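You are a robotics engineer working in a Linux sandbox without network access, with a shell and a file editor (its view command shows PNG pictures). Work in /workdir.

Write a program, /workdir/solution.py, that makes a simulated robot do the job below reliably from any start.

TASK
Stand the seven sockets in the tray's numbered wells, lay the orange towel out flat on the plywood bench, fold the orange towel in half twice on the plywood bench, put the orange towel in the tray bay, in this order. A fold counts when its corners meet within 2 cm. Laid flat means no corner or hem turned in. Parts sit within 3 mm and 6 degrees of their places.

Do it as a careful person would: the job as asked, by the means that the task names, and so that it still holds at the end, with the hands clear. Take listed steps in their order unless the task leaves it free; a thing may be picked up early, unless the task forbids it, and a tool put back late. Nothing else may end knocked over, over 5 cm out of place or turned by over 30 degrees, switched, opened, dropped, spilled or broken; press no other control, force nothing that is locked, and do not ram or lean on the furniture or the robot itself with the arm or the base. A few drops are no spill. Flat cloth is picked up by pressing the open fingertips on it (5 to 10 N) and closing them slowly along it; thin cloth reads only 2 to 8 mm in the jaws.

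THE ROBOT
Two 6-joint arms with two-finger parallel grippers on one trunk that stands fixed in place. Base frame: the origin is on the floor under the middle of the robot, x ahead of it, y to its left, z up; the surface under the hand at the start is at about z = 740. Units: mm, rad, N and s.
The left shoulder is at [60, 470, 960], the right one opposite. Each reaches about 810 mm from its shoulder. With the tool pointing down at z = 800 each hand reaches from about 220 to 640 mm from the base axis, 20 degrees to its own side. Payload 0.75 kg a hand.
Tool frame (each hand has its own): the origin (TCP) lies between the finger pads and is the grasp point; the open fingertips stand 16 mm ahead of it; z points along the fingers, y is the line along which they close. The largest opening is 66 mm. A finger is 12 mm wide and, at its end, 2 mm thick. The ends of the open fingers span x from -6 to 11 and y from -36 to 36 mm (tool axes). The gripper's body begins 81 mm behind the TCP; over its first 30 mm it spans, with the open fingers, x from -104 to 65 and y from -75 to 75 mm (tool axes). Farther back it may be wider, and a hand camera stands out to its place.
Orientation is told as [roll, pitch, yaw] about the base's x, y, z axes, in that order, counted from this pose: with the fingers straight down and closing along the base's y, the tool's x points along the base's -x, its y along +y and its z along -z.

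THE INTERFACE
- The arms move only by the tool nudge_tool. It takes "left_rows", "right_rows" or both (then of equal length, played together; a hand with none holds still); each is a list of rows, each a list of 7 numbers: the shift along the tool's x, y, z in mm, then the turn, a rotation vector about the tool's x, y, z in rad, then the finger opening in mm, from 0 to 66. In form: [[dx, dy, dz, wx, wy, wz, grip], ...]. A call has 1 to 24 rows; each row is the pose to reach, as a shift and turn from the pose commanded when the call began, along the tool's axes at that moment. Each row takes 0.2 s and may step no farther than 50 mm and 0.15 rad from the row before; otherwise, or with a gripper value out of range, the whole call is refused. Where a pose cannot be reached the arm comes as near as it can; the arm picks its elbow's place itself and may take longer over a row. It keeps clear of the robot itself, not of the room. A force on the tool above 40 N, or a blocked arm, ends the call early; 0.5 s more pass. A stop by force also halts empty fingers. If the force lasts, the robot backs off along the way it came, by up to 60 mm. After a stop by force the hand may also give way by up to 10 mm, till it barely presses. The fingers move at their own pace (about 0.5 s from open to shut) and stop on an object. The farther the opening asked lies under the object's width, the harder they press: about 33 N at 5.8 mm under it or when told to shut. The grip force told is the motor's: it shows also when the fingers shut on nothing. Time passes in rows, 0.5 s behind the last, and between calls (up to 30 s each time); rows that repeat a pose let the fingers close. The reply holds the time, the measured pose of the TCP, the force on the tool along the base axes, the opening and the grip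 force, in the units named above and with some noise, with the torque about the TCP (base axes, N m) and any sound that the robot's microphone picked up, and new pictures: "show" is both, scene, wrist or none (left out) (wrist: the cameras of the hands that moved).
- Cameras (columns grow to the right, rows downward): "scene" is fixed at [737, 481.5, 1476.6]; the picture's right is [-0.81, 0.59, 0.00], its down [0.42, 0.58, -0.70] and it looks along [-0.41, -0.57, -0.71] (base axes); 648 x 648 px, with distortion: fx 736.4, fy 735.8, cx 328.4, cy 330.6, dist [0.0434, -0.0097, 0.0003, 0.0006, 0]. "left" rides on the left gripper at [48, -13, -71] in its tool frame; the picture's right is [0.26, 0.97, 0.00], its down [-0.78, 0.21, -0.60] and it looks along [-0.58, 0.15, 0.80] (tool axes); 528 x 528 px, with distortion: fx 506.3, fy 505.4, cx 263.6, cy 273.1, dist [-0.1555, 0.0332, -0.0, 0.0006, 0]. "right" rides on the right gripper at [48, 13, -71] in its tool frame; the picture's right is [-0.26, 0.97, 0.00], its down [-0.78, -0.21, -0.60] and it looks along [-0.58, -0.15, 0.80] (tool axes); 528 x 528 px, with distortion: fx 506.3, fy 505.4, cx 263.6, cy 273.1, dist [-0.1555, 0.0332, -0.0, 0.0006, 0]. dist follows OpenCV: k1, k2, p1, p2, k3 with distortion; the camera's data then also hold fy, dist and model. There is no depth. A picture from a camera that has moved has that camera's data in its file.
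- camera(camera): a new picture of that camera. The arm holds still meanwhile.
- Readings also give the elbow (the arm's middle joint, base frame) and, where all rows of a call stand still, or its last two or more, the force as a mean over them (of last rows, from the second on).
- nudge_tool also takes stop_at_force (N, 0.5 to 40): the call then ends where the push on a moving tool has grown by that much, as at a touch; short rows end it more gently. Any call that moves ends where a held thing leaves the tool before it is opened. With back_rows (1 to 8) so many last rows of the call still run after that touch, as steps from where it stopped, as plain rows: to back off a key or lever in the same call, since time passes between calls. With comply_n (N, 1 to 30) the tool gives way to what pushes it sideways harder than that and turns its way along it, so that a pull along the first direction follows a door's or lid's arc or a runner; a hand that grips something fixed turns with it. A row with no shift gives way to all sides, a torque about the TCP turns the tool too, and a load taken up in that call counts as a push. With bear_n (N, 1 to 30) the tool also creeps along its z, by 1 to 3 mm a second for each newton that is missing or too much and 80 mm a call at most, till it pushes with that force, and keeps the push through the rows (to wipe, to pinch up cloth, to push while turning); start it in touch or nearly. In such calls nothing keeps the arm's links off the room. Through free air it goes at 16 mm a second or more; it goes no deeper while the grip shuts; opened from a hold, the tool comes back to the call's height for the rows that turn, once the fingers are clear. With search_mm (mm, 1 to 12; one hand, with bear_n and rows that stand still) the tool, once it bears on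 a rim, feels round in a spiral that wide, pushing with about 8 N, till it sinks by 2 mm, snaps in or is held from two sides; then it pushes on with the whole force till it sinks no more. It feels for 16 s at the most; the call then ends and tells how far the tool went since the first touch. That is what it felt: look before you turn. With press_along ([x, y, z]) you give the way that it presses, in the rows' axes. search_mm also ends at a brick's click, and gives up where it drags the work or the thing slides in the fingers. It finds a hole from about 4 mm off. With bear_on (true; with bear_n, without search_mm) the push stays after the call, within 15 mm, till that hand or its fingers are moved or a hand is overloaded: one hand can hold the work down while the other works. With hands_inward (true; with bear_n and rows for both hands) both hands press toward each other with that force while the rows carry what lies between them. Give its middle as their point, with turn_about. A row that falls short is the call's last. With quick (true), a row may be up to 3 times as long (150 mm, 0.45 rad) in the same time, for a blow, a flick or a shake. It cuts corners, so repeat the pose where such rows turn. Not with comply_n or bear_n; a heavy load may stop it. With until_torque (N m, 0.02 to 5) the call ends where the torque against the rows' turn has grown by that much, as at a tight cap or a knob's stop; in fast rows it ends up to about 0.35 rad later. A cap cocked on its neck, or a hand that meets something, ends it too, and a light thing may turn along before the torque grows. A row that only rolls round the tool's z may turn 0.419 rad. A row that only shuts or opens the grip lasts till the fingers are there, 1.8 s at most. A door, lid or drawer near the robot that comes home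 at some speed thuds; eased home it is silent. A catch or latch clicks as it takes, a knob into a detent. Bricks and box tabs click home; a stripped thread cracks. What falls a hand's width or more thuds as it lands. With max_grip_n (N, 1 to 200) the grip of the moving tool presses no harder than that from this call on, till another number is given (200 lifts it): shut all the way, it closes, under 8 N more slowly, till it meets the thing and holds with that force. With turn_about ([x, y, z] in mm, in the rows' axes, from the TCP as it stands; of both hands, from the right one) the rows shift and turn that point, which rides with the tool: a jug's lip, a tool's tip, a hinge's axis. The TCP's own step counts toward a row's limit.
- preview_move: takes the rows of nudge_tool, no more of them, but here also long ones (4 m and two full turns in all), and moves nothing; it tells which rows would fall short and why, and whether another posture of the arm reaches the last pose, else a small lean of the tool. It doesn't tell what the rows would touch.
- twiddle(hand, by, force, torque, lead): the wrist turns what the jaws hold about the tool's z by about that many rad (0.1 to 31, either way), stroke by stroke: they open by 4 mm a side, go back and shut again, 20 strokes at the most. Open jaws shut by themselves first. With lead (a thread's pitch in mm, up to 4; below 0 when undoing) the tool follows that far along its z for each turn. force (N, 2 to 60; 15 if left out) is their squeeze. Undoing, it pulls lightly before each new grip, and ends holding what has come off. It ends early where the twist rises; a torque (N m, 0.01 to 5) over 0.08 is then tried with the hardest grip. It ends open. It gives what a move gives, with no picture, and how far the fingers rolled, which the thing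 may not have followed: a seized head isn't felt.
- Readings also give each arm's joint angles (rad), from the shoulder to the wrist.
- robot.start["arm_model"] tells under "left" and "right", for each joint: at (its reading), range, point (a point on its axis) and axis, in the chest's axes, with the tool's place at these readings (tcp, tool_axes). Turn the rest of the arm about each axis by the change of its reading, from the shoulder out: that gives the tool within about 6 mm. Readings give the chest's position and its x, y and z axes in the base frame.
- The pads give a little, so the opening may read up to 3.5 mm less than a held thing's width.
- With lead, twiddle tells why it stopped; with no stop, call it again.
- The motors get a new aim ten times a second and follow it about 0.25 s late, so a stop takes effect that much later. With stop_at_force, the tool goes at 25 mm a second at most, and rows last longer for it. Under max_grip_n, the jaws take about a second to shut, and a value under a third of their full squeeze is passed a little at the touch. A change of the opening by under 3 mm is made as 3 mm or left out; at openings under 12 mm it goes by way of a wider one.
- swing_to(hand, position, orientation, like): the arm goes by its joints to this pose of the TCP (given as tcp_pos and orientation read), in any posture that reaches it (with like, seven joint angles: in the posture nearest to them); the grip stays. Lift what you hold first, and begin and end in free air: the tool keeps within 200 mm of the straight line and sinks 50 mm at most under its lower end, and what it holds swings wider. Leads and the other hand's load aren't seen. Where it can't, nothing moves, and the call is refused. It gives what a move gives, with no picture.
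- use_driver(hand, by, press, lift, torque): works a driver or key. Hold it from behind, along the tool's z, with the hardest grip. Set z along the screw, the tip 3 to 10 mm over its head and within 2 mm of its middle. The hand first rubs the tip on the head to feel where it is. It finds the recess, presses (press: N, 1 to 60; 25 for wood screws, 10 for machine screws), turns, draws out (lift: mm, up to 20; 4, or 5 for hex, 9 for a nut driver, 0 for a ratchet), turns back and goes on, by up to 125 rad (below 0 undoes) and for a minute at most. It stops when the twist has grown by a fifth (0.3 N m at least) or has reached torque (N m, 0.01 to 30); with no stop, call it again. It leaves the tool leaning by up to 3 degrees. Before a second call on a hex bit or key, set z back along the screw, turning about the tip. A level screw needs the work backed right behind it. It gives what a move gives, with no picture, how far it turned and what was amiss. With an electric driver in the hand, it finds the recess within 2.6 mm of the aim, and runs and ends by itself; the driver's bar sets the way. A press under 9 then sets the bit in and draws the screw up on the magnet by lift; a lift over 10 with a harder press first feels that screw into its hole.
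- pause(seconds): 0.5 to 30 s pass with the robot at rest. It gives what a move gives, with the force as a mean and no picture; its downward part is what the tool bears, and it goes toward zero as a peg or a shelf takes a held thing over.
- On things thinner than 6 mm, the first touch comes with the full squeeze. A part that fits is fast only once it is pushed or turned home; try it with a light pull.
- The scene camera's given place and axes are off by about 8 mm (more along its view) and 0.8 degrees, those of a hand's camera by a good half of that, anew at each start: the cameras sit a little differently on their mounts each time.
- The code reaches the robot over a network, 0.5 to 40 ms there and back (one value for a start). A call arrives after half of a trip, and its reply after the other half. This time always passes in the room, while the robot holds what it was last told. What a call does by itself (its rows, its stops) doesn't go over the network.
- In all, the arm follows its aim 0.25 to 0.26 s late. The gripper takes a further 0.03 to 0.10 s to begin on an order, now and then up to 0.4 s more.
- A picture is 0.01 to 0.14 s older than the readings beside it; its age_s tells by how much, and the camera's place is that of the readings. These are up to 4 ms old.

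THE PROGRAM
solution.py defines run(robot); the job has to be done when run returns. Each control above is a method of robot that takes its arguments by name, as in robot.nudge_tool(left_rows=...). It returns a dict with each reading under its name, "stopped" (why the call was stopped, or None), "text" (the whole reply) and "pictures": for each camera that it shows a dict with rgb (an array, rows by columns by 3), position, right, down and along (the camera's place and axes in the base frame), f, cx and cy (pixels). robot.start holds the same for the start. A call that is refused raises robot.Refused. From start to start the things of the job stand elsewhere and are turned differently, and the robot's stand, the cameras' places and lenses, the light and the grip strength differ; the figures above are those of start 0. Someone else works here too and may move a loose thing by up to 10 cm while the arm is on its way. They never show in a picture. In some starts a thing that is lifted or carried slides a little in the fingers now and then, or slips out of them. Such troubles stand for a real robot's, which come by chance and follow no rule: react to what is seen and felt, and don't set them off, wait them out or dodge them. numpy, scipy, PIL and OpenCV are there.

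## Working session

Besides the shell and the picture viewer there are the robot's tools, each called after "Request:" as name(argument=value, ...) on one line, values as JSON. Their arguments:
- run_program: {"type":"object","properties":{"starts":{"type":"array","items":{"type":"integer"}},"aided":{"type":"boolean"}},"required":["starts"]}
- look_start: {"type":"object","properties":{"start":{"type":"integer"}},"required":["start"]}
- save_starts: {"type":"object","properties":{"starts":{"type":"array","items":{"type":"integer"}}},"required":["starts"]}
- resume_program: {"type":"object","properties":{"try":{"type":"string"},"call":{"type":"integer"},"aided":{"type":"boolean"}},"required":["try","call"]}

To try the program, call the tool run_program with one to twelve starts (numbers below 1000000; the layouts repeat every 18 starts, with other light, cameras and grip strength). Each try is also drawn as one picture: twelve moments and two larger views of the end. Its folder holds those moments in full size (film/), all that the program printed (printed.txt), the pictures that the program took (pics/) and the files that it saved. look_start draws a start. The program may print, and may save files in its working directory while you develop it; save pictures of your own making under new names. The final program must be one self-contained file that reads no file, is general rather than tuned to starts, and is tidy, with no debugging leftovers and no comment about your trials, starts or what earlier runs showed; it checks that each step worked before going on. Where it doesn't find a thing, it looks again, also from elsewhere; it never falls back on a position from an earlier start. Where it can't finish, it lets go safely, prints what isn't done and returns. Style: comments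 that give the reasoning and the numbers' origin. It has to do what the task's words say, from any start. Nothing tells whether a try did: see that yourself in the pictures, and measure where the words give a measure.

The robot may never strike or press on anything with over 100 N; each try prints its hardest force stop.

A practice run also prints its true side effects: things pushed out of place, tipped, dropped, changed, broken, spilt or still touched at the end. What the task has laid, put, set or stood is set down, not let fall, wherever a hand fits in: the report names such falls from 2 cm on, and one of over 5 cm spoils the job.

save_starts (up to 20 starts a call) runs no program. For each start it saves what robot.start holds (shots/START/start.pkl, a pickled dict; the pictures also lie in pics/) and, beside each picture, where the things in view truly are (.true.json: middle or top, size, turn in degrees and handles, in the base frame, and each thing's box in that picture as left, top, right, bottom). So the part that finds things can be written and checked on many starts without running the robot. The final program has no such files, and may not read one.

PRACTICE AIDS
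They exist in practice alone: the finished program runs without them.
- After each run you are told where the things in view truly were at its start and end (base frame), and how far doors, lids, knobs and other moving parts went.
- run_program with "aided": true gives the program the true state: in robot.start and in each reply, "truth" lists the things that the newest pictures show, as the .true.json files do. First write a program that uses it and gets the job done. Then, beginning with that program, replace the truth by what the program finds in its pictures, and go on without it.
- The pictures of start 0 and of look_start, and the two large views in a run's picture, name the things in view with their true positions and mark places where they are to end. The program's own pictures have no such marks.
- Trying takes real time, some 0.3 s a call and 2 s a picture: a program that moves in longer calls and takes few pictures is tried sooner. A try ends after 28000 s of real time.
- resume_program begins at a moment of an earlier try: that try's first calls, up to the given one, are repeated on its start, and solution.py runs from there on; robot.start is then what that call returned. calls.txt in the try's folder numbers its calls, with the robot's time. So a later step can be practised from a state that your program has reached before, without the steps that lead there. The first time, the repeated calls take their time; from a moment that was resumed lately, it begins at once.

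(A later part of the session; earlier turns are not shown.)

```bash
cd /workdir; wc -l src/*.py dev/*.py; cat src/a_geometry.py
```

```text
   277 src/a_geometry.py
   250 src/b_arm.py
   204 src/c_tray.py
   131 src/d_cell.py
   506 src/e_sockets.py
   486 src/f_towel.py
    93 dev/base0.py
    17 dev/bp.py
    13 dev/bp2.py
    13 dev/c1.py
    85 dev/c2.py
    21 dev/c3.py
    33 dev/c4.py
    27 dev/c5.py
    18 dev/c6.py
     8 dev/c7.py
    25 dev/e1.py
    17 dev/e2.py
    23 dev/e3.py
    35 dev/e4.py
    22 dev/e5.py
    13 dev/e6.py
    11 dev/f1.py
    40 dev/f2.py
    11 dev/f3.py
    77 dev/harness.py
    25 dev/j1.py
    41 dev/lib.py
    14 dev/names.py
    18 dev/p1.py
    16 dev/plot.py
    15 dev/q.py
    10 dev/q2.py
    17 dev/q3.py
    12 dev/q4.py
    14 dev/q5.py
     8 dev/q6.py
    16 dev/q7.py
    10 dev/q8.py
    21 dev/s1.py
    18 dev/s2.py
    23 dev/s3.py
    13 dev/s4.py
    26 dev/sc.py
     3 dev/stack.py
    27 dev/t1.py
    12 dev/t10.py
    10 dev/t11.py
    28 dev/t12.py
    19 dev/t2.py
    27 dev/t3.py
     4 dev/t4.py
    13 dev/t5.py
    36 dev/t6.py
    27 dev/t7.py
     5 dev/t8.py
    15 dev/t9.py
    53 dev/tw.py
     9 dev/v1.py
    10 dev/v2.py
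     9 dev/v3.py
    40 dev/vis.py
    13 dev/z.py
  3133 total
import cv2
import numpy as np
from scipy import ndimage
from scipy.spatial.transform import Rotation

# ======================================================================================
# Geometry and pictures
# ======================================================================================

BENCH = 740.0                       # height of the bench top; calibration takes up any offset
TIP = 16.0                          # the fingertips stand this far ahead of the TCP
OPEN = 66.0                         # largest opening of the fingers
UP = np.array([0.0, 0.0, 1.0])
FINGERS_DOWN = np.diag([-1.0, 1.0, -1.0])   # tool axes (columns) at roll = pitch = yaw = 0


class Stuck(Exception):
    """A step cannot be finished; the text says why."""


def norm(v):
    return float(np.linalg.norm(v))


def unit(v):
    return np.asarray(v, float) / max(norm(v), 1e-9)


def turn(vector):
    """Rotation matrix of a rotation vector."""
    return cv2.Rodrigues(np.array(vector, float))[0]


def turn_vector(matrix):
    return Rotation.from_matrix(matrix).as_rotvec()


def heading(angle):
    """Level unit vector at this angle from the base's x."""
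    return np.array([np.cos(angle), np.sin(angle), 0.0])


def bearing(v):
    return float(np.arctan2(v[1], v[0]))


def wrap(angle, period=2 * np.pi):
    return (angle + period / 2) % period - period / 2


def at(xy, z):
    return np.array([xy[0], xy[1], z], float)


def tool_axes(yaw, lean=0.0, towards=None):
    """Fingers down and turned by yaw, then leant so that they point towards a bearing.

    Leaning towards the yaw itself (the default) keeps the closing line level.
    """
    towards = yaw if towards is None else towards
    return turn(lean * heading(towards - np.pi / 2)) @ turn(yaw * UP) @ FINGERS_DOWN


def lean_and_yaw(axes):
    """The inverse of tool_axes: the lean as a rotation vector, and the yaw."""
    swing = np.cross(-UP, axes[:, 2])
    lean = unit(swing) * np.arctan2(norm(swing), -axes[2, 2])
    return lean, bearing((turn(-lean) @ axes @ FINGERS_DOWN)[:, 0])


def peaks(scores, apart, least=-np.inf):
    """Indices of a map's local maxima, the highest first."""
    found = np.argwhere((scores == ndimage.maximum_filter(scores, 2 * apart + 1)) & (scores > least))
    return sorted(map(tuple, found), key=lambda index: -scores[index])


class View:
    """A picture with its camera's place (pos), axes (rows: right, down, along) and lens."""

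    def __init__(self, data):
        self.rgb = np.asarray(data["rgb"])
        self.pos = np.array(data["position"], float)
        self.axes = Rotation.from_matrix([data["right"], data["down"], data["along"]]).as_matrix()
        self.focal = np.array([data["f"], data.get("fy", data["f"])], float)
        self.centre = np.array([data["cx"], data["cy"]], float)
        self.dist = np.array(data.get("dist", np.zeros(5)), float)
        self.free = np.ones(self.rgb.shape[:2], bool)   # False where the fingers hide the room
        self.edge_maps = {}

    def placed(self, pos, axes):
        other = object.__new__(View)
        other.__dict__.update(self.__dict__, pos=pos, axes=axes)
        return other

    def moved(self, step, pivot):
        """The camera turned by step[:3] about pivot and shifted by step[3:]."""
        spin = turn(step[:3])
        return self.placed(pivot + spin @ (self.pos - pivot) + step[3:], self.axes @ spin.T)

    def project(self, points):
        """Pixels of points; those behind the camera or far off its axis land far outside."""
        local = (np.asarray(points, float) - self.pos) @ self.axes.T
        depth = np.maximum(local[..., 2], 1e-3)
        x, y = local[..., 0] / depth, local[..., 1] / depth
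        outside = x * x + y * y > 1.0
        x, y = np.where(outside, 0, x), np.where(outside, 0, y)
        k1, k2, p1, p2, k3 = self.dist
        r = x * x + y * y
        bulge = 1 + r * (k1 + r * (k2 + r * k3))
        bent = np.stack([x * bulge + 2 * p1 * x * y + p2 * (r + 2 * x * x),
                         y * bulge + 2 * p2 * x * y + p1 * (r + 2 * y * y)], -1)
        return np.where(outside[..., None], -1e4, bent * self.focal + self.centre)

    def rays(self, pixels):
        bent = (np.reshape(pixels, (-1, 1, 2)) - self.centre) / self.focal
        flat = cv2.undistortPoints(bent.astype(float), np.eye(3), self.dist)[:, 0]
        return (np.c_[flat, np.ones(len(flat))] @ self.axes).reshape(np.shape(pixels)[:-1] + (3,))

    def hit(self, pixels, z):
        """Where the pixels' rays meet the level plane at height z."""
        rays = self.rays(pixels)
        return self.pos + rays * (z - self.pos[2]) / rays[..., 2:]

    def sees(self, pixels, margin=2):
        rows, columns = self.free.shape
        u, v = np.moveaxis(np.rint(pixels).astype(int), -1, 0)
        inside = (u >= margin) & (u < columns - margin) & (v >= margin) & (v < rows - margin)
        return inside & self.free[np.clip(v, 0, rows - 1), np.clip(u, 0, columns - 1)]

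    def hide(self, points, margin=5):
        """Mark what lies behind a convex body, given by points on it, as not seen."""
        pixels = self.project(points).reshape(-1, 2)
        pixels = pixels[pixels[:, 0] > -1e3].astype(np.int32)
        if len(pixels) > 2:
            body, hull = np.zeros(self.free.shape, np.uint8), cv2.convexHull(pixels)
            cv2.polylines(cv2.fillConvexPoly(body, hull, 1), [hull], True, 1, 2 * margin)
            self.free = self.free & (body == 0)

    def resample(self, points, image=None):
        """The picture (or a map of its size) at a grid of points, and which of them it shows."""
        pixels = self.project(points).astype(np.float32)
        image = self.rgb if image is None else image
        values = cv2.remap(image, pixels[..., 0], pixels[..., 1], cv2.INTER_LINEAR,
                           borderMode=cv2.BORDER_REPLICATE)
        return values, self.sees(pixels)

    def rectified(self, grid, z):
        """The picture as a map of the level plane at height z; it has no camera."""
        flat = self.placed(None, None)
        (flat.rgb, flat.free), flat.edge_maps = self.resample(grid.points(z)), {}
        return flat

    def grey(self):
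        grey = cv2.GaussianBlur(self.rgb.astype(np.float32) @ np.float32([0.45, 0.35, 0.2]), (0, 0), 0.7)
        return grey / max(float(np.median(grey[self.free])), 20.0)

    def redness(self, blur=1.0):
        """Hue between yellow (0) and red (1): about 0.4 for plywood, 0.65 for tray and towel."""
        r, g, b = cv2.split(cv2.GaussianBlur(self.rgb.astype(np.float32), (0, 0), blur))
        return np.clip((r - g) / np.maximum(r - b, 0.15 * r + 4), 0, 1)

    def orange(self, tray):
        """0 on plywood and about 1 on the towel, by the ratio of red to green."""
        levels = cv2.GaussianBlur(self.rgb.astype(np.float32), (0, 0), 0.8) + 6
        light = levels / (1 - levels / 285)     # undoes the cameras' roll-off in bright places
        ratio = np.log(light[..., 0] / light[..., 1])
        beside = self.placed(self.pos, self.axes)
        beside.hide(tray.corners(), 3)
        plywood = ratio[beside.free & (ratio > 0.25) & (ratio < 0.7)]
        orange = (ratio - (np.median(plywood) if plywood.size > 2000 else 0.5)) / 1.1
        return np.where(beside.free, orange, (orange - 0.38) / 0.62).astype(np.float32)    # the tray's wood reads 0.2 to 0.5

    def edges(self, blur):
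        """Each pixel's edge as a complex number: strength (0 to 1) and its normal's angle doubled."""
        if blur not in self.edge_maps:
            r, g, b = cv2.split(cv2.GaussianBlur(np.log(self.rgb + np.float32(20)), (0, 0), blur))
            slopes = [cv2.Sobel(c, -1, 1, 0) + 1j * cv2.Sobel(c, -1, 0, 1) for c in ((r + g + b) / 3, r - b)]
            doubled = (slopes[0] ** 2 + 2 * slopes[1] ** 2) * (blur / 8) ** 2
            strength = np.sqrt(np.abs(doubled)) + 1e-6
            self.edge_maps[blur] = doubled / (strength * (strength + 0.03))
        return self.edge_maps[blur]

    def agreement(self, points, ahead, blur):
        """How well rows of model edges (from points to ahead) lie on the picture's: -1 to 1."""
        pixels, edges = self.project(points), self.edges(blur)
        normal = (self.project(ahead) - pixels) @ [1j, -1]
        u, v = np.moveaxis(pixels.astype(np.float32), -1, 0)
        found = cv2.remap(np.dstack([edges.real, edges.imag]).astype(np.float32), u, v, cv2.INTER_LINEAR) @ [1, 1j]
        return ((found * normal.conj() ** 2).real / (np.abs(normal) ** 2 + 1e-9) * self.sees(pixels)).mean(-1)


class Grid:
    """A rectangle of the bench, sampled so that map[i, j] lies at low + step * (i, j)."""

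    def __init__(self, low, high, step):
        self.low, self.step = np.array(low[:2], float), step
        self.shape = tuple(int(n) for n in np.ceil((np.array(high[:2]) - self.low) / step) + 1)

    def points(self, z):
        xy = self.place(np.stack(np.indices(self.shape), -1))
        return np.dstack([xy, np.full(self.shape, float(z))])

    def place(self, index):
        return self.low + self.step * np.asarray(index, float)

    def index(self, points):
        return (np.asarray(points)[..., :2] - self.low) / self.step

    def read(self, values, points, outside=0.0):
        index = np.moveaxis(np.atleast_2d(self.index(points)), -1, 0)
        found = ndimage.map_coordinates(np.asarray(values, np.float32), index, order=1, cval=outside)
        return found.reshape(np.shape(points)[:-1])


class Outline:
    """Sample points of a model's edges, each with the edge's direction and a way across it."""

    def __init__(self):
        self.points, self.along, self.across = np.zeros((3, 0, 3))

    def add(self, points, along, across):
        self.points = np.vstack([self.points, points])
        self.along = np.vstack([self.along, np.broadcast_to(along, np.shape(points))])
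        self.across = np.vstack([self.across, np.broadcast_to(across, np.shape(points))])

    def line(self, a, b, across, count, trim=0.08):
        part = np.linspace(trim, 1 - trim, count)[:, None]
        self.add((1 - part) * a + part * b, unit(np.subtract(b, a)), across)

    def circle(self, centre, radius, count, axes=np.eye(3)):
        angle = np.arange(count) * 2 * np.pi / count
        out = np.c_[np.cos(angle), np.sin(angle), 0 * angle] @ axes.T
        self.add(centre + radius * out, np.cross(axes[:, 2], out), out)

    def seek(self, view, image, reach, rising=True):
        """Look across each point, up to reach pixels either way, for the image's edge.

        With rising, only edges count at which the image grows in the direction across.
        Returns the edges' pixels, their normals and their strength (0 where there is none).
        """
        pixels = view.project(self.points)
        tangent = view.project(self.points + 0.3 * self.along) - pixels
        normal = tangent[:, ::-1] * [1, -1] / (np.linalg.norm(tangent, axis=1)[:, None] + 1e-9)
        side = ((view.project(self.points + 0.3 * self.across) - pixels) * normal).sum(1)
        normal *= np.sign(side)[:, None]
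        offsets = np.arange(-reach - 1.5, reach + 1.6, 0.5)
        probes = pixels[:, None] + offsets[:, None] * normal[:, None]
        slide = normal[:, None, ::-1] * [1, -1]     # averaging along the edge quietens the grain
        profile = sum(ndimage.map_coordinates(image, np.moveaxis(probes + k * slide, -1, 0)[::-1], order=1)
                      for k in (-1, 0, 1)) / 3
        slope = profile[:, 4:] - profile[:, :-4]
        slope = slope if rising else np.abs(slope)
        rows, peak = np.arange(len(slope)), slope[:, 1:-1].argmax(1) + 1
        before, top, after = slope[rows, peak - 1], slope[rows, peak], slope[rows, peak + 1]
        fine = np.clip(0.5 * (before - after) / (before - 2 * top + after - 1e-9), -1, 1)
        offset = offsets[peak + 2] + 0.5 * fine
        found = view.sees(probes[:, 0]) & view.sees(probes[:, -1]) & (top >= before) & (top >= after)
        return pixels + offset[:, None] * normal, normal, np.where(found, np.maximum(top, 0), 0)


def robust_fit(misses, start, spread, width):
    """Improve parameters so that misses(parameters), in pixels, vanish.

    Misses well beyond width count as outliers; spread is how far from zero each parameter is
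    expected. Returns the parameters, the misses left and the data's information matrix.
    """
    first = misses(start)
    slopes = np.array([(misses(start + 1e-2 * step) - first) / 1e-2 for step in np.diag(spread)]).T
    left = first
    for stage in (2.0, 1.5, 1.2, 1.0, 1.0):
        weight = 1 / (1 + (left / (width * stage)) ** 2) ** 2
        information = slopes.T @ (slopes * weight[:, None])
        step = -np.linalg.solve(information + np.eye(len(start)), slopes.T @ (first * weight) + start / spread)
        left = first + slopes @ step
    return start + step * spread, left, information / np.outer(spread, spread)
```

```bash
cd /workdir; cat src/b_arm.py
```

```text
# ======================================================================================
# The arms
# ======================================================================================

# Tool axes (columns) in the frame of the last link, whose x runs along the fingers.
LINK_TO_TOOL = np.array([[0.0, 0, 1], [0, 1, 0], [-1, 0, 0]])
X_AXIS, Y_AXIS = np.eye(3)[:2]
ROW_MM, ROW_RAD, ROWS = 46.0, 0.135, 24     # a little under nudge_tool's limits

# What lies between the readings and the truth, with the spread to be expected of each.
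# Shoulder and elbow are nearly true; the degrees that the tool is off come from the wrist.
JOINTS, TOOL_SHIFT, BASE_SHIFT, CAMERA_TURN = slice(0, 6), slice(6, 9), slice(9, 12), slice(12, 15)
ERROR_SPREAD = np.r_[[0.01] * 3, [0.04] * 3, [5.0] * 3, 3.0, 3.0, 6.0, [0.007] * 3]


def finger_points(opening):
    """Points on the two fingers, which taper to their tips (tool axes; measured in pictures)."""
    return np.array([[(x * (5.4 + 0.19 * s), side * (opening / 2 + y * (2.5 + 0.45 * s)), TIP - s)
                      for s in range(0, 71, 5) for x in (-1, 0, 1) for y in (0, 0.5, 1)] for side in (-1, 1)])


class Arm:
    """One arm's kinematics, calibration and last command.

    Poses are (position, axes) of the TCP. A read pose is one as the motors tell it; all
    other poses are true ones, in the frame that the calibration shares between the cameras.
    """

    def __init__(self, name, start):
        self.name = name
        self.side = 1 if name == "left" else -1
        model = start["arm_model"][name]
        shoulder, elbow, wrist = (np.array(model["point"][j]) for j in (1, 3, 5))
        self.shoulder = np.array(start["chest position"]) + shoulder @ np.array(start["chest axes"])
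        self.upper, self.fore, self.hand = norm(elbow - shoulder), norm(wrist - elbow), norm(model["tcp"] - wrist)
        self.errors = np.zeros(len(ERROR_SPREAD))
        self.note(start)
        self.command = self.read
        self.grip = OPEN
        # The camera's given mount, and its place as the fingertips in its pictures tell it.
        view = View(start["pictures"][name])
        self.mount_pos = self.read[1].T @ (view.pos - self.read[0])
        self.mount_axes = view.axes @ self.read[1]
        self.camera_pos = self.mount_pos.copy()

    def note(self, reply):
        def field(key):
            return reply[f"{self.name}_{key}"]
        axes = Rotation.from_euler("xyz", field("orientation")).as_matrix() @ FINGERS_DOWN
        self.read = (np.array(field("tcp_pos"), float), axes)
        self.gap = float(field("finger_gap"))
        self.force = np.array(field("ft_force"), float)

    def angles(self, pos, axes):
        """Swing, rise of upper arm and forearm, and the wrist's roll, bend and spin."""
        wrist = pos - self.hand * axes[:, 2] - self.shoulder
        span = min(norm(wrist), self.upper + self.fore - 0.01)
        rise = np.arctan2(wrist[2], norm(wrist[:2]))

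        def corner(near, far):
            return np.arccos(np.clip((near ** 2 + span ** 2 - far ** 2) / (2 * near * span), -1, 1))
        swing, fore = bearing(wrist), rise - corner(self.fore, self.upper)
        m = (turn(swing * UP) @ turn(-fore * Y_AXIS)).T @ axes @ LINK_TO_TOOL.T
        return np.array([swing, rise + corner(self.upper, self.fore), fore, np.arctan2(m[1, 0], -m[2, 0]),
                         np.arccos(np.clip(m[0, 0], -1, 1)), np.arctan2(m[0, 1], m[0, 2])])

    def forward(self, angles):
        swing, upper, fore, roll, bend, spin = angles
        out = self.upper * np.cos(upper) + self.fore * np.cos(fore)
        wrist = out * heading(swing) + (self.upper * np.sin(upper) + self.fore * np.sin(fore)) * UP
        axes = (turn(swing * UP) @ turn(-fore * Y_AXIS) @ turn(roll * X_AXIS) @ turn(bend * Y_AXIS)
                @ turn(spin * X_AXIS) @ LINK_TO_TOOL)
        return self.shoulder + wrist + self.hand * axes[:, 2], axes

    def true_pose(self, read, errors=None):
        errors = self.errors if errors is None else errors
        pos, axes = self.forward(self.angles(*read) + errors[JOINTS])
        return pos + axes @ errors[TOOL_SHIFT] + errors[BASE_SHIFT], axes

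    def read_pose(self, pos, axes):
        pos = pos - axes @ self.errors[TOOL_SHIFT] - self.errors[BASE_SHIFT]
        return self.forward(self.angles(pos, axes) - self.errors[JOINTS])

    @property
    def pose(self):
        """Where the tool is."""
        return self.true_pose(self.read)

    @property
    def goal(self):
        """Where the tool is told to be; the soft joints stop some millimetres off it."""
        return self.true_pose(self.command)

    @property
    def tip(self):
        pos, axes = self.pose
        return pos + TIP * axes[:, 2]

    def calibrated(self, view, errors=None):
        """A picture of this hand's camera, with the camera at its true place."""
        errors = self.errors if errors is None else errors
        axes = view.axes.T @ self.mount_axes
        pos, axes = self.true_pose((view.pos - axes @ self.mount_pos, axes), errors)
        return view.placed(pos + axes @ self.camera_pos, self.mount_axes @ turn(errors[CAMERA_TURN]) @ axes.T)

    def hide_fingers(self, view, opening):
        on_hand = view.placed(self.camera_pos, self.mount_axes)
        for finger in finger_points(opening):
            on_hand.hide(finger, 6)
        view.free = on_hand.free
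        return view

    def outward(self, point):
        """Bearing of a point as seen from the shoulder."""
        return bearing(at(point, 0) - self.shoulder)

    def reaches(self, pos, axes, slack=20.0):
        """True if the pose leaves the elbow some slack and the wrist clear of its limits.

        The upper arm stays 0.154 rad over the level at least. The wrist bends by 2.2 rad and
        spins by 3.05 rad at most; nearly straight, its two rolls would swing wildly.
        """
        span = norm(pos - axes @ (self.errors[TOOL_SHIFT] + self.hand * UP) - self.errors[BASE_SHIFT] - self.shoulder)
        if not 200 < span < self.upper + self.fore - slack:
            return False
        _, upper, _, roll, bend, spin = self.angles(pos, axes)
        return upper > 0.16 + 0.0015 * slack and abs(roll) < 1.3 and 0.25 < bend < 2.05 and abs(spin) < 2.85

    def holding_pose(self, tip, yaw, towards=None, least=0.0, most=1.4, slack=20.0):
        """The most upright pose that brings the fingertips to a point, or None."""
        for lean in np.arange(least, most + 1e-6, 0.02):
            axes = tool_axes(yaw, lean, towards)
            if self.reaches(tip - TIP * axes[:, 2], axes, slack):
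                return tip - TIP * axes[:, 2], axes
        return None

    def glide(self, start, end, step=ROW_MM, count=None):
        """Poses along a straight line; the spin keeps within the wrist's range on the way."""
        (lean_a, yaw_a), (lean_b, yaw_b) = lean_and_yaw(start[1]), lean_and_yaw(end[1])
        out_a, out_b = self.outward(start[0]), self.outward(end[0])
        yaw_a, yaw_b = out_a + wrap(yaw_a - out_a), out_b + wrap(yaw_b - out_b)
        sweep = np.hypot(norm(lean_b - lean_a), 1.15 * (yaw_b - yaw_a))
        count = count or max(1, int(np.ceil(max(norm(end[0] - start[0]) / step, sweep / (0.9 * ROW_RAD)))))
        return [(start[0] + k * (end[0] - start[0]),
                 turn(lean_a + k * (lean_b - lean_a)) @ turn((yaw_a + k * (yaw_b - yaw_a)) * UP) @ FINGERS_DOWN)
                for k in np.arange(1, count + 1) / count]


class Hands:
    """Moves the two arms to true poses and takes calibrated pictures."""

    def __init__(self, robot):
        self.robot = robot
        self.left, self.right = Arm("left", robot.start), Arm("right", robot.start)
        self.arms = (self.left, self.right)
        self.scene_place = None     # the scene camera's true place and axes, once known

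    def other(self, arm):
        return self.right if arm is self.left else self.left

    def note(self, reply):
        for arm in self.arms:
            arm.note(reply)
        return reply

    def play(self, paths, grips=None, **options):
        """Run the arms through lists of poses, together. Returns why it stopped, or None.

        grips gives an arm's new opening, as one number or as one for each pose.
        """
        count = max(len(path) for path in paths.values())
        plans = {}
        for arm, path in paths.items():
            grip = np.broadcast_to((grips or {}).get(arm, arm.grip), len(path))
            plan = [(arm.read_pose(*pose), float(np.clip(g, 0, OPEN))) for pose, g in zip(path, grip)]
            plans[arm] = plan + plan[-1:] * (count - len(plan))
        plans = self.within_limits(plans, 3 if options.get("quick") else 1)
        for first in range(0, len(next(iter(plans.values()))), ROWS):
            rows = {}
            for arm, plan in plans.items():
                pos, axes = arm.command
                rows[arm.name + "_rows"] = [
                    [*map(float, axes.T @ (p - pos)), *map(float, turn_vector(axes.T @ a)), grip]
                    for (p, a), grip in plan[first:first + ROWS]]
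                arm.command, arm.grip = plan[first:first + ROWS][-1]
            reply = self.note(self.robot.nudge_tool(**rows, **options))
            dbg_move(self, plans, reply, options)  #DBG
            stopped = reply["stopped"] or ("out of reach" in reply["text"] and "out of reach")
            if stopped or "bear_n" in options:
                for arm in plans:       # the robot has shifted the command to where the tool is
                    arm.command = arm.read
            if stopped:
                return stopped
        return None

    @staticmethod
    def within_limits(plans, pace):
        """Cut rows that are too long into equal parts, alike for both arms."""
        last = {arm: arm.command for arm in plans}
        out = {arm: [] for arm in plans}
        for rows in zip(*plans.values()):
            steps = {arm: (pose[0] - last[arm][0], turn_vector(pose[1] @ last[arm][1].T))
                     for arm, (pose, _) in zip(plans, rows)}
            parts = 1 + int(max(max(norm(shift) / 49.5, norm(spin) / 0.148) for shift, spin in steps.values()) / pace)
            for arm, (pose, grip) in zip(plans, rows):
                shift, spin = steps[arm]
                out[arm] += [((last[arm][0] + k * shift, turn(k * spin) @ last[arm][1]), grip)
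                             for k in np.arange(1, parts + 1) / parts]
                last[arm] = pose
        return out

    def move(self, arm, *poses, grip=None, step=ROW_MM, **options):
        """Move one arm in straight lines through the poses, and let it come to rest."""
        path = [arm.goal]
        for pose in poses:
            path += arm.glide(path[-1], pose, step)
        return self.play({arm: path[1:] + path[-1:]}, None if grip is None else {arm: grip}, **options)

    def creep(self, arm, pose, way, stops, **options):
        """Come to a pose along a direction, halting at these distances before it.

        Friction leaves the joints behind their command by much the same amount as long as they
        keep their direction, so each step adds the lag that the last one left.
        """
        for distance in stops:
            (pos, axes), (goal_pos, goal_axes) = arm.pose, arm.goal
            self.move(arm, (pose[0] - distance * way + goal_pos - pos, goal_axes @ axes.T @ pose[1]), step=20, **options)
        return arm.pose[0] - pose[0]

    def shift(self, arm, offset, **options):
        pos, axes = arm.goal
        return self.move(arm, (pos + offset, axes), **options)

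    def set_grip(self, arm, grip, rows=1, **options):
        return self.play({arm: [arm.goal] * rows}, {arm: grip}, **options)

    def wait(self, seconds):
        self.note(self.robot.pause(seconds=seconds))

    def picture(self, camera):
        return View(self.robot.camera(camera=camera)["pictures"][camera])

    def look(self, arm):
        return arm.hide_fingers(arm.calibrated(self.picture(arm.name)), arm.gap)

    def look_scene(self):
        view = self.picture("scene")
        return view.placed(*self.scene_place) if self.scene_place else view
```

```bash
cd /workdir; cat src/c_tray.py src/d_cell.py
```

```text
# ======================================================================================
# The tray, and calibration on it
# ======================================================================================

# The tray, measured in pictures. Its frame lies on the bench under its middle, with x from
# the row of wells to the bay and y towards the smallest well.
SIZES = (11, 13, 15, 17, 19, 22, 24)
TRAY_HALF = np.array([135.0, 145.0])
TRAY_WALL_TOP, TRAY_ROW_TOP, TRAY_FLOOR, TRAY_WALL = 40.0, 22.2, 8.0, 8.0
TRAY_ROW_END, WELL_X, LABEL_X = -77.0, -99.0, -126.0
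BAY_X, BAY_HALF = 25.0, np.array([101.5, 137.0])
WELL_Y = dict(zip(SIZES, (120.7, 89.55, 55.5, 18.5, -21.5, -64.65, -111.25)))
WELL_RADIUS = dict(zip(SIZES, (8.8, 10.1, 11.6, 13.1, 14.6, 16.3, 18.0)))


class Tray:
    """Where the tray stands."""

    def __init__(self, x, y, yaw):
        self.pos, self.yaw, self.axes = np.array([x, y, BENCH]), yaw, turn(yaw * UP)

    def place(self, *local):
        return self.pos + self.axes @ np.array(local, float)

    def local(self, points):
        return (np.asarray(points) - self.pos) @ self.axes

    def well(self, size):
        return self.place(WELL_X, WELL_Y[size], TRAY_ROW_TOP)

    def distance(self, points):
        """How far points lie outside the tray, seen from above (below 0: inside)."""
        over = np.abs((np.asarray(points)[..., :2] - self.pos[:2]) @ self.axes[:2, :2]) - TRAY_HALF
        return np.linalg.norm(np.maximum(over, 0), axis=-1) + np.minimum(over.max(-1), 0)

    def ground(self, point):
        """The height at which a thing rests: on the bench, in the bay or a well, or on the row."""
        if self.distance(point) > 0:
            return BENCH
        sunk = self.local(point)[0] > TRAY_ROW_END or any(norm((self.well(size) - point)[:2]) < 5 for size in SIZES)
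        return BENCH + (TRAY_FLOOR if sunk else TRAY_ROW_TOP)

    def corners(self):
        return np.array([self.place(x * TRAY_HALF[0], y * TRAY_HALF[1], z * (TRAY_WALL_TOP if x > 0 else TRAY_ROW_TOP))
                         for x in (-1, 1) for y in (-1, 1) for z in (0, 1)]
                        + [self.place(TRAY_ROW_END, y * TRAY_HALF[1], TRAY_WALL_TOP) for y in (-1, 1)])

    def rims(self, sizes, count=24):
        outline = Outline()
        for size in sizes:
            outline.circle(self.well(size), WELL_RADIUS[size], count)
        return outline

    def silhouette(self, eye):
        """The tray's edges against the bench: a side's foot if the side shows, else its top."""
        (x, y), eye, outline = TRAY_HALF, self.local(eye), Outline()
        sides = [((-x, -y), (-x, y), (1, 0), TRAY_ROW_TOP, 30), ((x, -y), (x, y), (-1, 0), TRAY_WALL_TOP, 30)]
        for s in (-1, 1):
            sides += [((-x, s * y), (TRAY_ROW_END - 10, s * y), (0, -s), TRAY_ROW_TOP, 6),
                      ((TRAY_ROW_END, s * y), (x, s * y), (0, -s), TRAY_WALL_TOP, 22)]
        for a, b, inward, top, count in sides:
            z = 0.0 if (eye[:2] - a) @ inward < 0 else top
            outline.line(self.place(*a, z), self.place(*b, z), self.axes @ at(inward, 0), count, 0.04)
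        return outline


def match_row(view, near, reach, yaws, scales=(1.0,), filled=()):
    """Search a rectified picture for the dark wells and the white numbers beside them.

    Returns the three best matches, each as its score, the tray and the scale it appears at:
    the row also resembles itself when shifted by one well.
    """
    grid = Grid(near[:2] - reach - 162, near[:2] + reach + 162, 1.5)
    grey, seen = view.resample(grid.points(BENCH + TRAY_ROW_TOP), np.log(view.grey() + 0.15))
    seen = seen.astype(np.float32)
    grey = seen * (grey - cv2.GaussianBlur(grey * seen, (0, 0), 9) / (cv2.GaussianBlur(seen, (0, 0), 9) + 1e-3))
    grey = np.clip(grey, -0.6, 0.6)
    half = int(160 / grid.step)
    trials, scores = [(yaw, scale) for yaw in yaws for scale in scales], []
    for yaw, scale in trials:
        pattern = np.zeros((2 * half + 1, 2 * half + 1), np.float32)
        for size in SIZES:
            radius = WELL_RADIUS[size]
            spots = [] if size in filled else [(WELL_X, radius + 5, 0.7), (WELL_X, radius, -1.0)]
            for x, spot, value in spots + [(LABEL_X, 10, -0.5), (LABEL_X, 6, 1.5)]:
                i, j, _ = 16 * (half + turn(yaw * UP) @ [x - WELL_X, WELL_Y[size], 0] * scale / grid.step)
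                cv2.circle(pattern, (int(j), int(i)), int(16 * spot * scale / grid.step), value, -1, cv2.LINE_8, 4)
        scores.append(cv2.matchTemplate(grey, pattern, cv2.TM_CCORR) / np.abs(pattern).sum())
    best, which, matches = np.max(scores, 0), np.argmax(scores, 0), []
    for index in peaks(best, int(18 / grid.step))[:3]:
        yaw, scale = trials[which[index]]
        middle = grid.place(np.add(index, half)) - WELL_X * heading(yaw)[:2]
        matches.append((float(best[index]), Tray(*middle, yaw), scale))
    return matches


def fit_to_tray(view, tray, reaches, spread, wells=SIZES):
    """Move the camera until the tray's edges fall on those in its picture.

    spread is how far the camera may be off, as a turn about the row's middle and a shift.
    Returns the view, the information on these six and the number of edge points that agree.
    """
    grey, redness, pivot = view.grey(), view.redness(), tray.well(17)
    rims, step = tray.rims(wells), np.zeros(6)
    for reach in reaches:
        current = view.moved(step, pivot)
        sides = tray.silhouette(current.pos)
        found = [rims.seek(current, grey, reach), sides.seek(current, redness, reach)]
        good = np.r_[found[0][2] > 0.08, found[1][2] > 0.04]
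        points = np.vstack([rims.points, sides.points])[good]
        pixels, normals = (np.vstack([f[k] for f in found])[good] for k in (0, 1))
        # Edges of hue are softer than the wells' rims and lean towards their darker side.
        trust = np.r_[np.ones(len(rims.points)), np.full(len(sides.points), 0.6)][good]

        def misses(s):
            return ((view.moved(s, pivot).project(points) - pixels) * normals).sum(1) * trust
        step, left, information = robust_fit(misses, step, np.asarray(spread, float), max(reach / 2.5, 1.0))
    return view.moved(step, pivot), information, int((np.abs(left) < 1.0).sum())


def snap_to_tray(view, tray, reach=65, filled=()):
    """fit_to_tray for a camera whose place is known only within some degrees."""
    yaws, here = tray.yaw + np.radians(np.arange(-10, 10.1, 1.25)), tray.place(WELL_X, 0, TRAY_ROW_TOP)
    fits = []
    for _, seen, scale in match_row(view, here, reach, yaws, (0.96, 1.0, 1.04), filled):
        back = turn((tray.yaw - seen.yaw) * UP)
        guess = view.placed(here + back @ (view.pos - seen.place(WELL_X, 0, TRAY_ROW_TOP)) / scale, view.axes @ back.T)
        fits.append(fit_to_tray(guess, tray, (14, 10, 7, 5, 3, 2), [0.06] * 3 + [8.0] * 3, set(SIZES) - set(filled)))
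    return max(fits, key=lambda fit: fit[2])


def tray_as_seen(tray, view, fitted, pivot):
    """The tray, moved so that view sees it (best near pivot) as the fitted camera sees it now."""
    back = view.axes.T @ fitted.axes
    moved = Tray(0, 0, tray.yaw + turn_vector(back)[2])
    moved.pos[:2] = (view.pos + back @ (pivot - fitted.pos) - moved.axes @ tray.local(pivot))[:2]
    return moved


def fit_fingertips(arm, views, opening):
    """Find the camera's place on the hand from the fingers; False if they do not show.

    The black fingers are what stays put while warm-coloured wood passes behind them.
    """
    warmth = cv2.GaussianBlur(np.mean([v.rgb for v in views], 0).astype(np.float32) @ np.float32([1, 0, -0.8]), (0, 0), 1.0)
    dark, light = np.percentile(warmth, [5, 55])
    image = np.clip((warmth - dark) / (0.7 * (light - dark)), 0, 1)
    outline = Outline()
    for s in (-1, 1):
        near, far = np.array([5.2, s * opening / 2, TIP]), np.array([-5.2, s * opening / 2, TIP])
        outline.line(near, far, UP, 12, 0.15)
        outline.line(far, far + [-5.5, 0, -30], -X_AXIS, 12, 0.15)
        outline.line(near, near + [0, s * 10.8, -10], UP, 10, 0.15)
    view = views[0].placed(arm.mount_pos, arm.mount_axes)
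    shifts = 2.0 * (np.indices((23, 23, 23)).reshape(3, -1).T - 11)
    (outer, seen), (inner, _) = (view.resample(outline.points + k * outline.across - shifts[:, None], image) for k in (2, -2))
    shift = shifts[np.argmax(((outer - inner) * seen).mean(1) - 2e-4 * (shifts ** 2).sum(1))]
    for reach in (14, 10, 7, 5, 3):
        pixels, normals, strength = outline.seek(view.placed(arm.mount_pos + shift, view.axes), image, reach)
        good = strength > 0.15

        def misses(s):
            return ((view.project(outline.points - s) - pixels) * normals).sum(1)[good]
        shift, left, _ = robust_fit(misses, shift, np.full(3, 8.0), max(reach / 1.5, 3.0))
    arm.camera_pos = arm.mount_pos + shift
    dbg("fingers", arm.name, shift, (np.abs(left) < 3).sum(), np.median(np.abs(left)))  #DBG
    return (np.abs(left) < 3).sum() >= 42      # more than one finger's worth of the 68 points


def solve_calibration(arms, tray, sightings):
    """Fit both arms' errors and the tray's place to the cameras' places as the tray tells them.

    A sighting is (arm, view as read, view fitted to the tray, information of that fit).
    Returns the tray, and by how many standard deviations each sighting disagrees.
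    """
    count, pivot = len(ERROR_SPREAD), tray.well(17)
    # No constant errors explain a picture better than this: 0.05 degrees and 0.25 mm.
    floor = np.diag(np.repeat([1e-3, 0.25], 3) ** 2)
    prior = np.r_[np.ones(2 * count), 1e-3, 1e-3, 0.1]

    def miss(x, arm, read, fitted):
        model = arm.calibrated(read, x[:-3] * ERROR_SPREAD)
        model = model.moved(np.r_[0, 0, -x[-1] / 100, 0, 0, 0], tray.pos + at(x[-3:-1], 0))
        spin = fitted.axes.T @ model.axes
        return np.r_[turn_vector(spin), fitted.pos - pivot - spin @ (model.pos - at(x[-3:-1], 0) - pivot)]
    x = np.r_[np.concatenate([arm.errors / ERROR_SPREAD for arm in arms]), 0, 0, 0]
    for widths in ((1000, 100, 30, 10), (10, 6, 4, 4)):
        misses, slopes = np.zeros((len(sightings), 6)), np.zeros((len(sightings), 6, len(x)))
        for k, (arm, read, fitted, information) in enumerate(sightings):
            own = np.r_[count * arms.index(arm) + np.arange(count), -3, -2, -1]
            weight = np.linalg.cholesky(np.linalg.inv(np.linalg.inv(information / 4 + 1e-6 * np.eye(6)) + floor)).T
            misses[k] = weight @ miss(x[own], arm, read, fitted)
            for index, step in zip(own, 0.01 * np.eye(len(own))):
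                slopes[k, :, index] = (weight @ miss(x[own] + step, arm, read, fitted) - misses[k]) / 0.01
        left = misses
        for width in widths:        # a bad fit must not sway the rest
            weighted = slopes / (1 + (left ** 2).sum(1) / width ** 2)[:, None, None]
            step = -np.linalg.solve(np.einsum("kij,kil", weighted, slopes) + np.diag(prior),
                                    np.einsum("kij,ki", weighted, misses) + prior * x)
            left = misses + slopes @ step
        x = x + step
    for k, arm in enumerate(arms):
        arm.errors = x[count * k:count * (k + 1)] * ERROR_SPREAD
    return Tray(*(tray.pos[:2] + x[-3:-1]), tray.yaw + x[-1] / 100), np.linalg.norm(left, axis=1)
# The robot's own stand reaches over the bench's near edge up to here (seen in pictures).
STAND_FRONT, STAND_TOP = 185.0, 835.0


class Cell(Hands):
    """The calibrated robot at its bench."""

    def __init__(self, robot):
        super().__init__(robot)
        self.tray = None

    def park(self, *arms):
        """Swing hands up and out to their own side, clear of the work and the cameras."""
        paths = {}
        for arm in arms:
            pos, axes = arm.goal
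            rest = (at(arm.shoulder + [270, -70 * arm.side, 0], BENCH + 290), tool_axes(-0.3 * arm.side, 0.25))
            if norm(pos - rest[0]) > 30:
                high = (at(pos, max(pos[2], BENCH + 150)), axes)
                paths[arm] = (arm.glide(arm.goal, high) if pos[2] < BENCH + 145 else []) + arm.glide(high, rest)
        if paths:
            self.play(paths, {arm: OPEN for arm in paths})

    def viewpoint(self, arm, target, distance, axes):
        """The pose with these axes from which the camera sees the target clear of the fingers."""
        sight = unit(axes @ arm.mount_axes.T @ [0, -0.12, 1])
        pos = target - distance * sight - axes @ arm.camera_pos
        # 110 mm over the bench clears all that stands on it, a heap of cloth included.
        clear = pos[2] > BENCH + 110 + TIP and pos[0] > 210
        return (pos, axes) if clear and arm.reaches(pos, axes) else None

    def overhead(self, arm, target, distance, sight=-UP):
        """The reachable pose that sees the target most nearly along a line of sight, or None."""
        out, best = arm.outward(target), (np.inf, None)
        now = wrap(lean_and_yaw(arm.goal[1])[1] - out)
        for spin in np.arange(-2.7, 2.71, 0.3):
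            leans = [(0, 0)] + [(a, b) for a in (0.2, 0.4, 0.55, 0.7) for b in np.arange(12) * np.pi / 6]
            for lean, towards in leans:
                axes = tool_axes(out + spin, lean, out + towards)
                steep = unit(axes @ arm.mount_axes.T @ [0, -0.12, 1]) @ sight
                cost = np.arccos(min(steep, 1.0)) + 0.06 * abs(spin - now)
                if cost < best[0]:
                    pose = self.viewpoint(arm, target, distance, axes)
                    best = (cost, pose) if pose else best
        return best[1]

    def travel(self, arm, pose, **options):
        """Go to a pose by a way that passes over all that stands on the bench."""
        (pos, axes), high = arm.goal, BENCH + 115
        corners = [(at(pos, high), axes)] * bool(pos[2] < high) + [(at(pose[0], high), pose[1])] * bool(pose[0][2] < high)
        return self.move(arm, *corners, pose, pose, **options)

    def look_down(self, target, distance, sight=-UP):
        """Bring the nearer hand's camera over a point. Returns that arm, or None."""
        for arm in sorted(self.arms, key=lambda arm: norm(arm.shoulder - target)):
            pose = self.overhead(arm, target, distance, sight)
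            if pose:
                self.park(self.other(arm))
                self.travel(arm, pose, grip=OPEN)
                return arm
        return None

    def clearance(self, pose, opening, sockets, cloth=()):
        """How far the hand in this pose keeps from bench, tray, robot's stand, sockets and cloth."""
        body = [(x, y, z) for x in (-104, -20, 65) for y in (-75, -38, 0, 38, 75) for z in (-81, -111)] + [(75, 0, -55)]
        points = pose[0] + np.vstack([*finger_points(opening), body]) @ pose[1].T
        local = self.tray.local(points)
        # Heights are held better than places, so they count threefold.
        wall = (local[:, 0] > 110) | ((np.abs(local[:, 1]) > TRAY_HALF[1] - TRAY_WALL - 4) & (local[:, 0] > TRAY_ROW_END - 4))
        top = np.where(wall, TRAY_WALL_TOP, np.where(local[:, 0] < TRAY_ROW_END + 4, TRAY_ROW_TOP - 3, TRAY_FLOOR))
        gaps = [np.maximum(self.tray.distance(points), 3 * (local[:, 2] - top)), 3 * local[:, 2],
                np.maximum(points[:, 0] - STAND_FRONT, points[:, 2] - STAND_TOP)]
        gaps += [socket.distance(points) for socket in sockets]
        gaps += [(np.abs((socket.body() - pose[0]) @ pose[1] - [-20, 0, -140]) - [85, 75, 59]).max(1) for socket in sockets]
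        if len(cloth):      # cloth gives way, so it only has to stay out from between the fingers and under the body
            cloth = (np.array(cloth) - pose[0]) @ pose[1]
            gaps.append(4 + 0.4 * np.maximum(np.maximum(np.abs(cloth[:, 0]) - 8, np.abs(cloth[:, 1]) - opening / 2), 0))
            gaps.append(4 + 0.4 * np.maximum((np.abs(cloth - [-20, 0, -110]) - [100, 85, 45]).max(1), 0))
        return min(gap.min() for gap in gaps)

    def find_tray(self):
        """Find the tray in the scene picture, and correct that camera's place by it."""
        view = self.picture("scene")
        score, tray, _ = match_row(view, np.array([420.0, 100, 0]), 350, np.radians(np.arange(-30, 31, 2.0)))[0]
        dbg("tray", score, tray.pos, tray.yaw)  #DBG
        if score < 0.15:
            raise Stuck("the tray is not to be seen")
        return tray, view

    def tour(self, arm, tray, opening):
        """Pictures of the tray from postures in which each wrist joint shows its offset."""
        views = []
        for spin, lean, towards in ((0, 0, 0), (0.7, 0.45, -2.0), (1.4, 0.3, 0), (2.4, 0.55, 0), (0.3, 0.3, 0.5),
                                    (-0.7, 0.45, 2.0), (-1.4, 0.35, -0.5), (-2.3, 0.55, 0.2), (0, 0.3, np.pi)):
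            poses = (self.viewpoint(arm, target, distance, tool_axes(out + spin * arm.side, lean, out + towards * arm.side))
                     for along in (0, 50, 100) for distance in (270, 330, 400)
                     for target in [tray.place(-70, along * arm.side, 20)] for out in [arm.outward(target)])
            pose = next((pose for pose in poses if pose), None)
            if pose:
                self.travel(arm, pose, grip=opening)
                views.append(self.picture(arm.name))
        self.park(arm)
        return views

    def calibrate(self):
        """Look at the tray from several postures of each arm and solve for the arms' errors."""
        self.park(*self.arms)
        tray, scene = self.find_tray()
        pictures = []
        for arm in self.arms:
            for opening in (OPEN, 40.0):    # wide open, a finger may lie outside the picture
                views = self.tour(arm, tray, opening)
                if fit_fingertips(arm, views, opening):
                    break
            else:
                raise Stuck(f"the {arm.name} camera does not show its fingers")
            pictures += [(arm, arm.hide_fingers(view, opening)) for view in views]
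        fits = [snap_to_tray(arm.calibrated(view), tray) for arm, view in pictures]
        for _ in range(3):
            sightings = [(arm, view, *fit[:2]) for (arm, view), fit in zip(pictures, fits) if fit[2] > 80]
            tray, misses = solve_calibration(self.arms, tray, sightings)
            fits = [fit_to_tray(arm.calibrated(view), tray, (6, 4, 3, 2), [0.01] * 3 + [3.0] * 3) for arm, view in pictures]
        self.tray = tray
        dbg("calibrated", self.tray.pos, self.tray.yaw, misses, [s[0].name[0] for s in sightings])  #DBG
        for arm in self.arms: dbg(arm.name, np.degrees(arm.errors[:6]), arm.errors[6:12], np.degrees(arm.errors[12:]))  #DBG
        _, seen, _ = match_row(scene, self.tray.well(17), 60, self.tray.yaw + np.radians(np.arange(-3, 3.1, 0.5)))[0]
        scene = scene.moved(np.r_[0, 0, self.tray.yaw - seen.yaw, self.tray.well(17) - seen.well(17)], seen.well(17))
        scene, _, agree = fit_to_tray(scene, self.tray, (5, 3, 2), [0.01] * 3 + [8.0] * 3)
        self.scene_place = (scene.pos, scene.axes)
```

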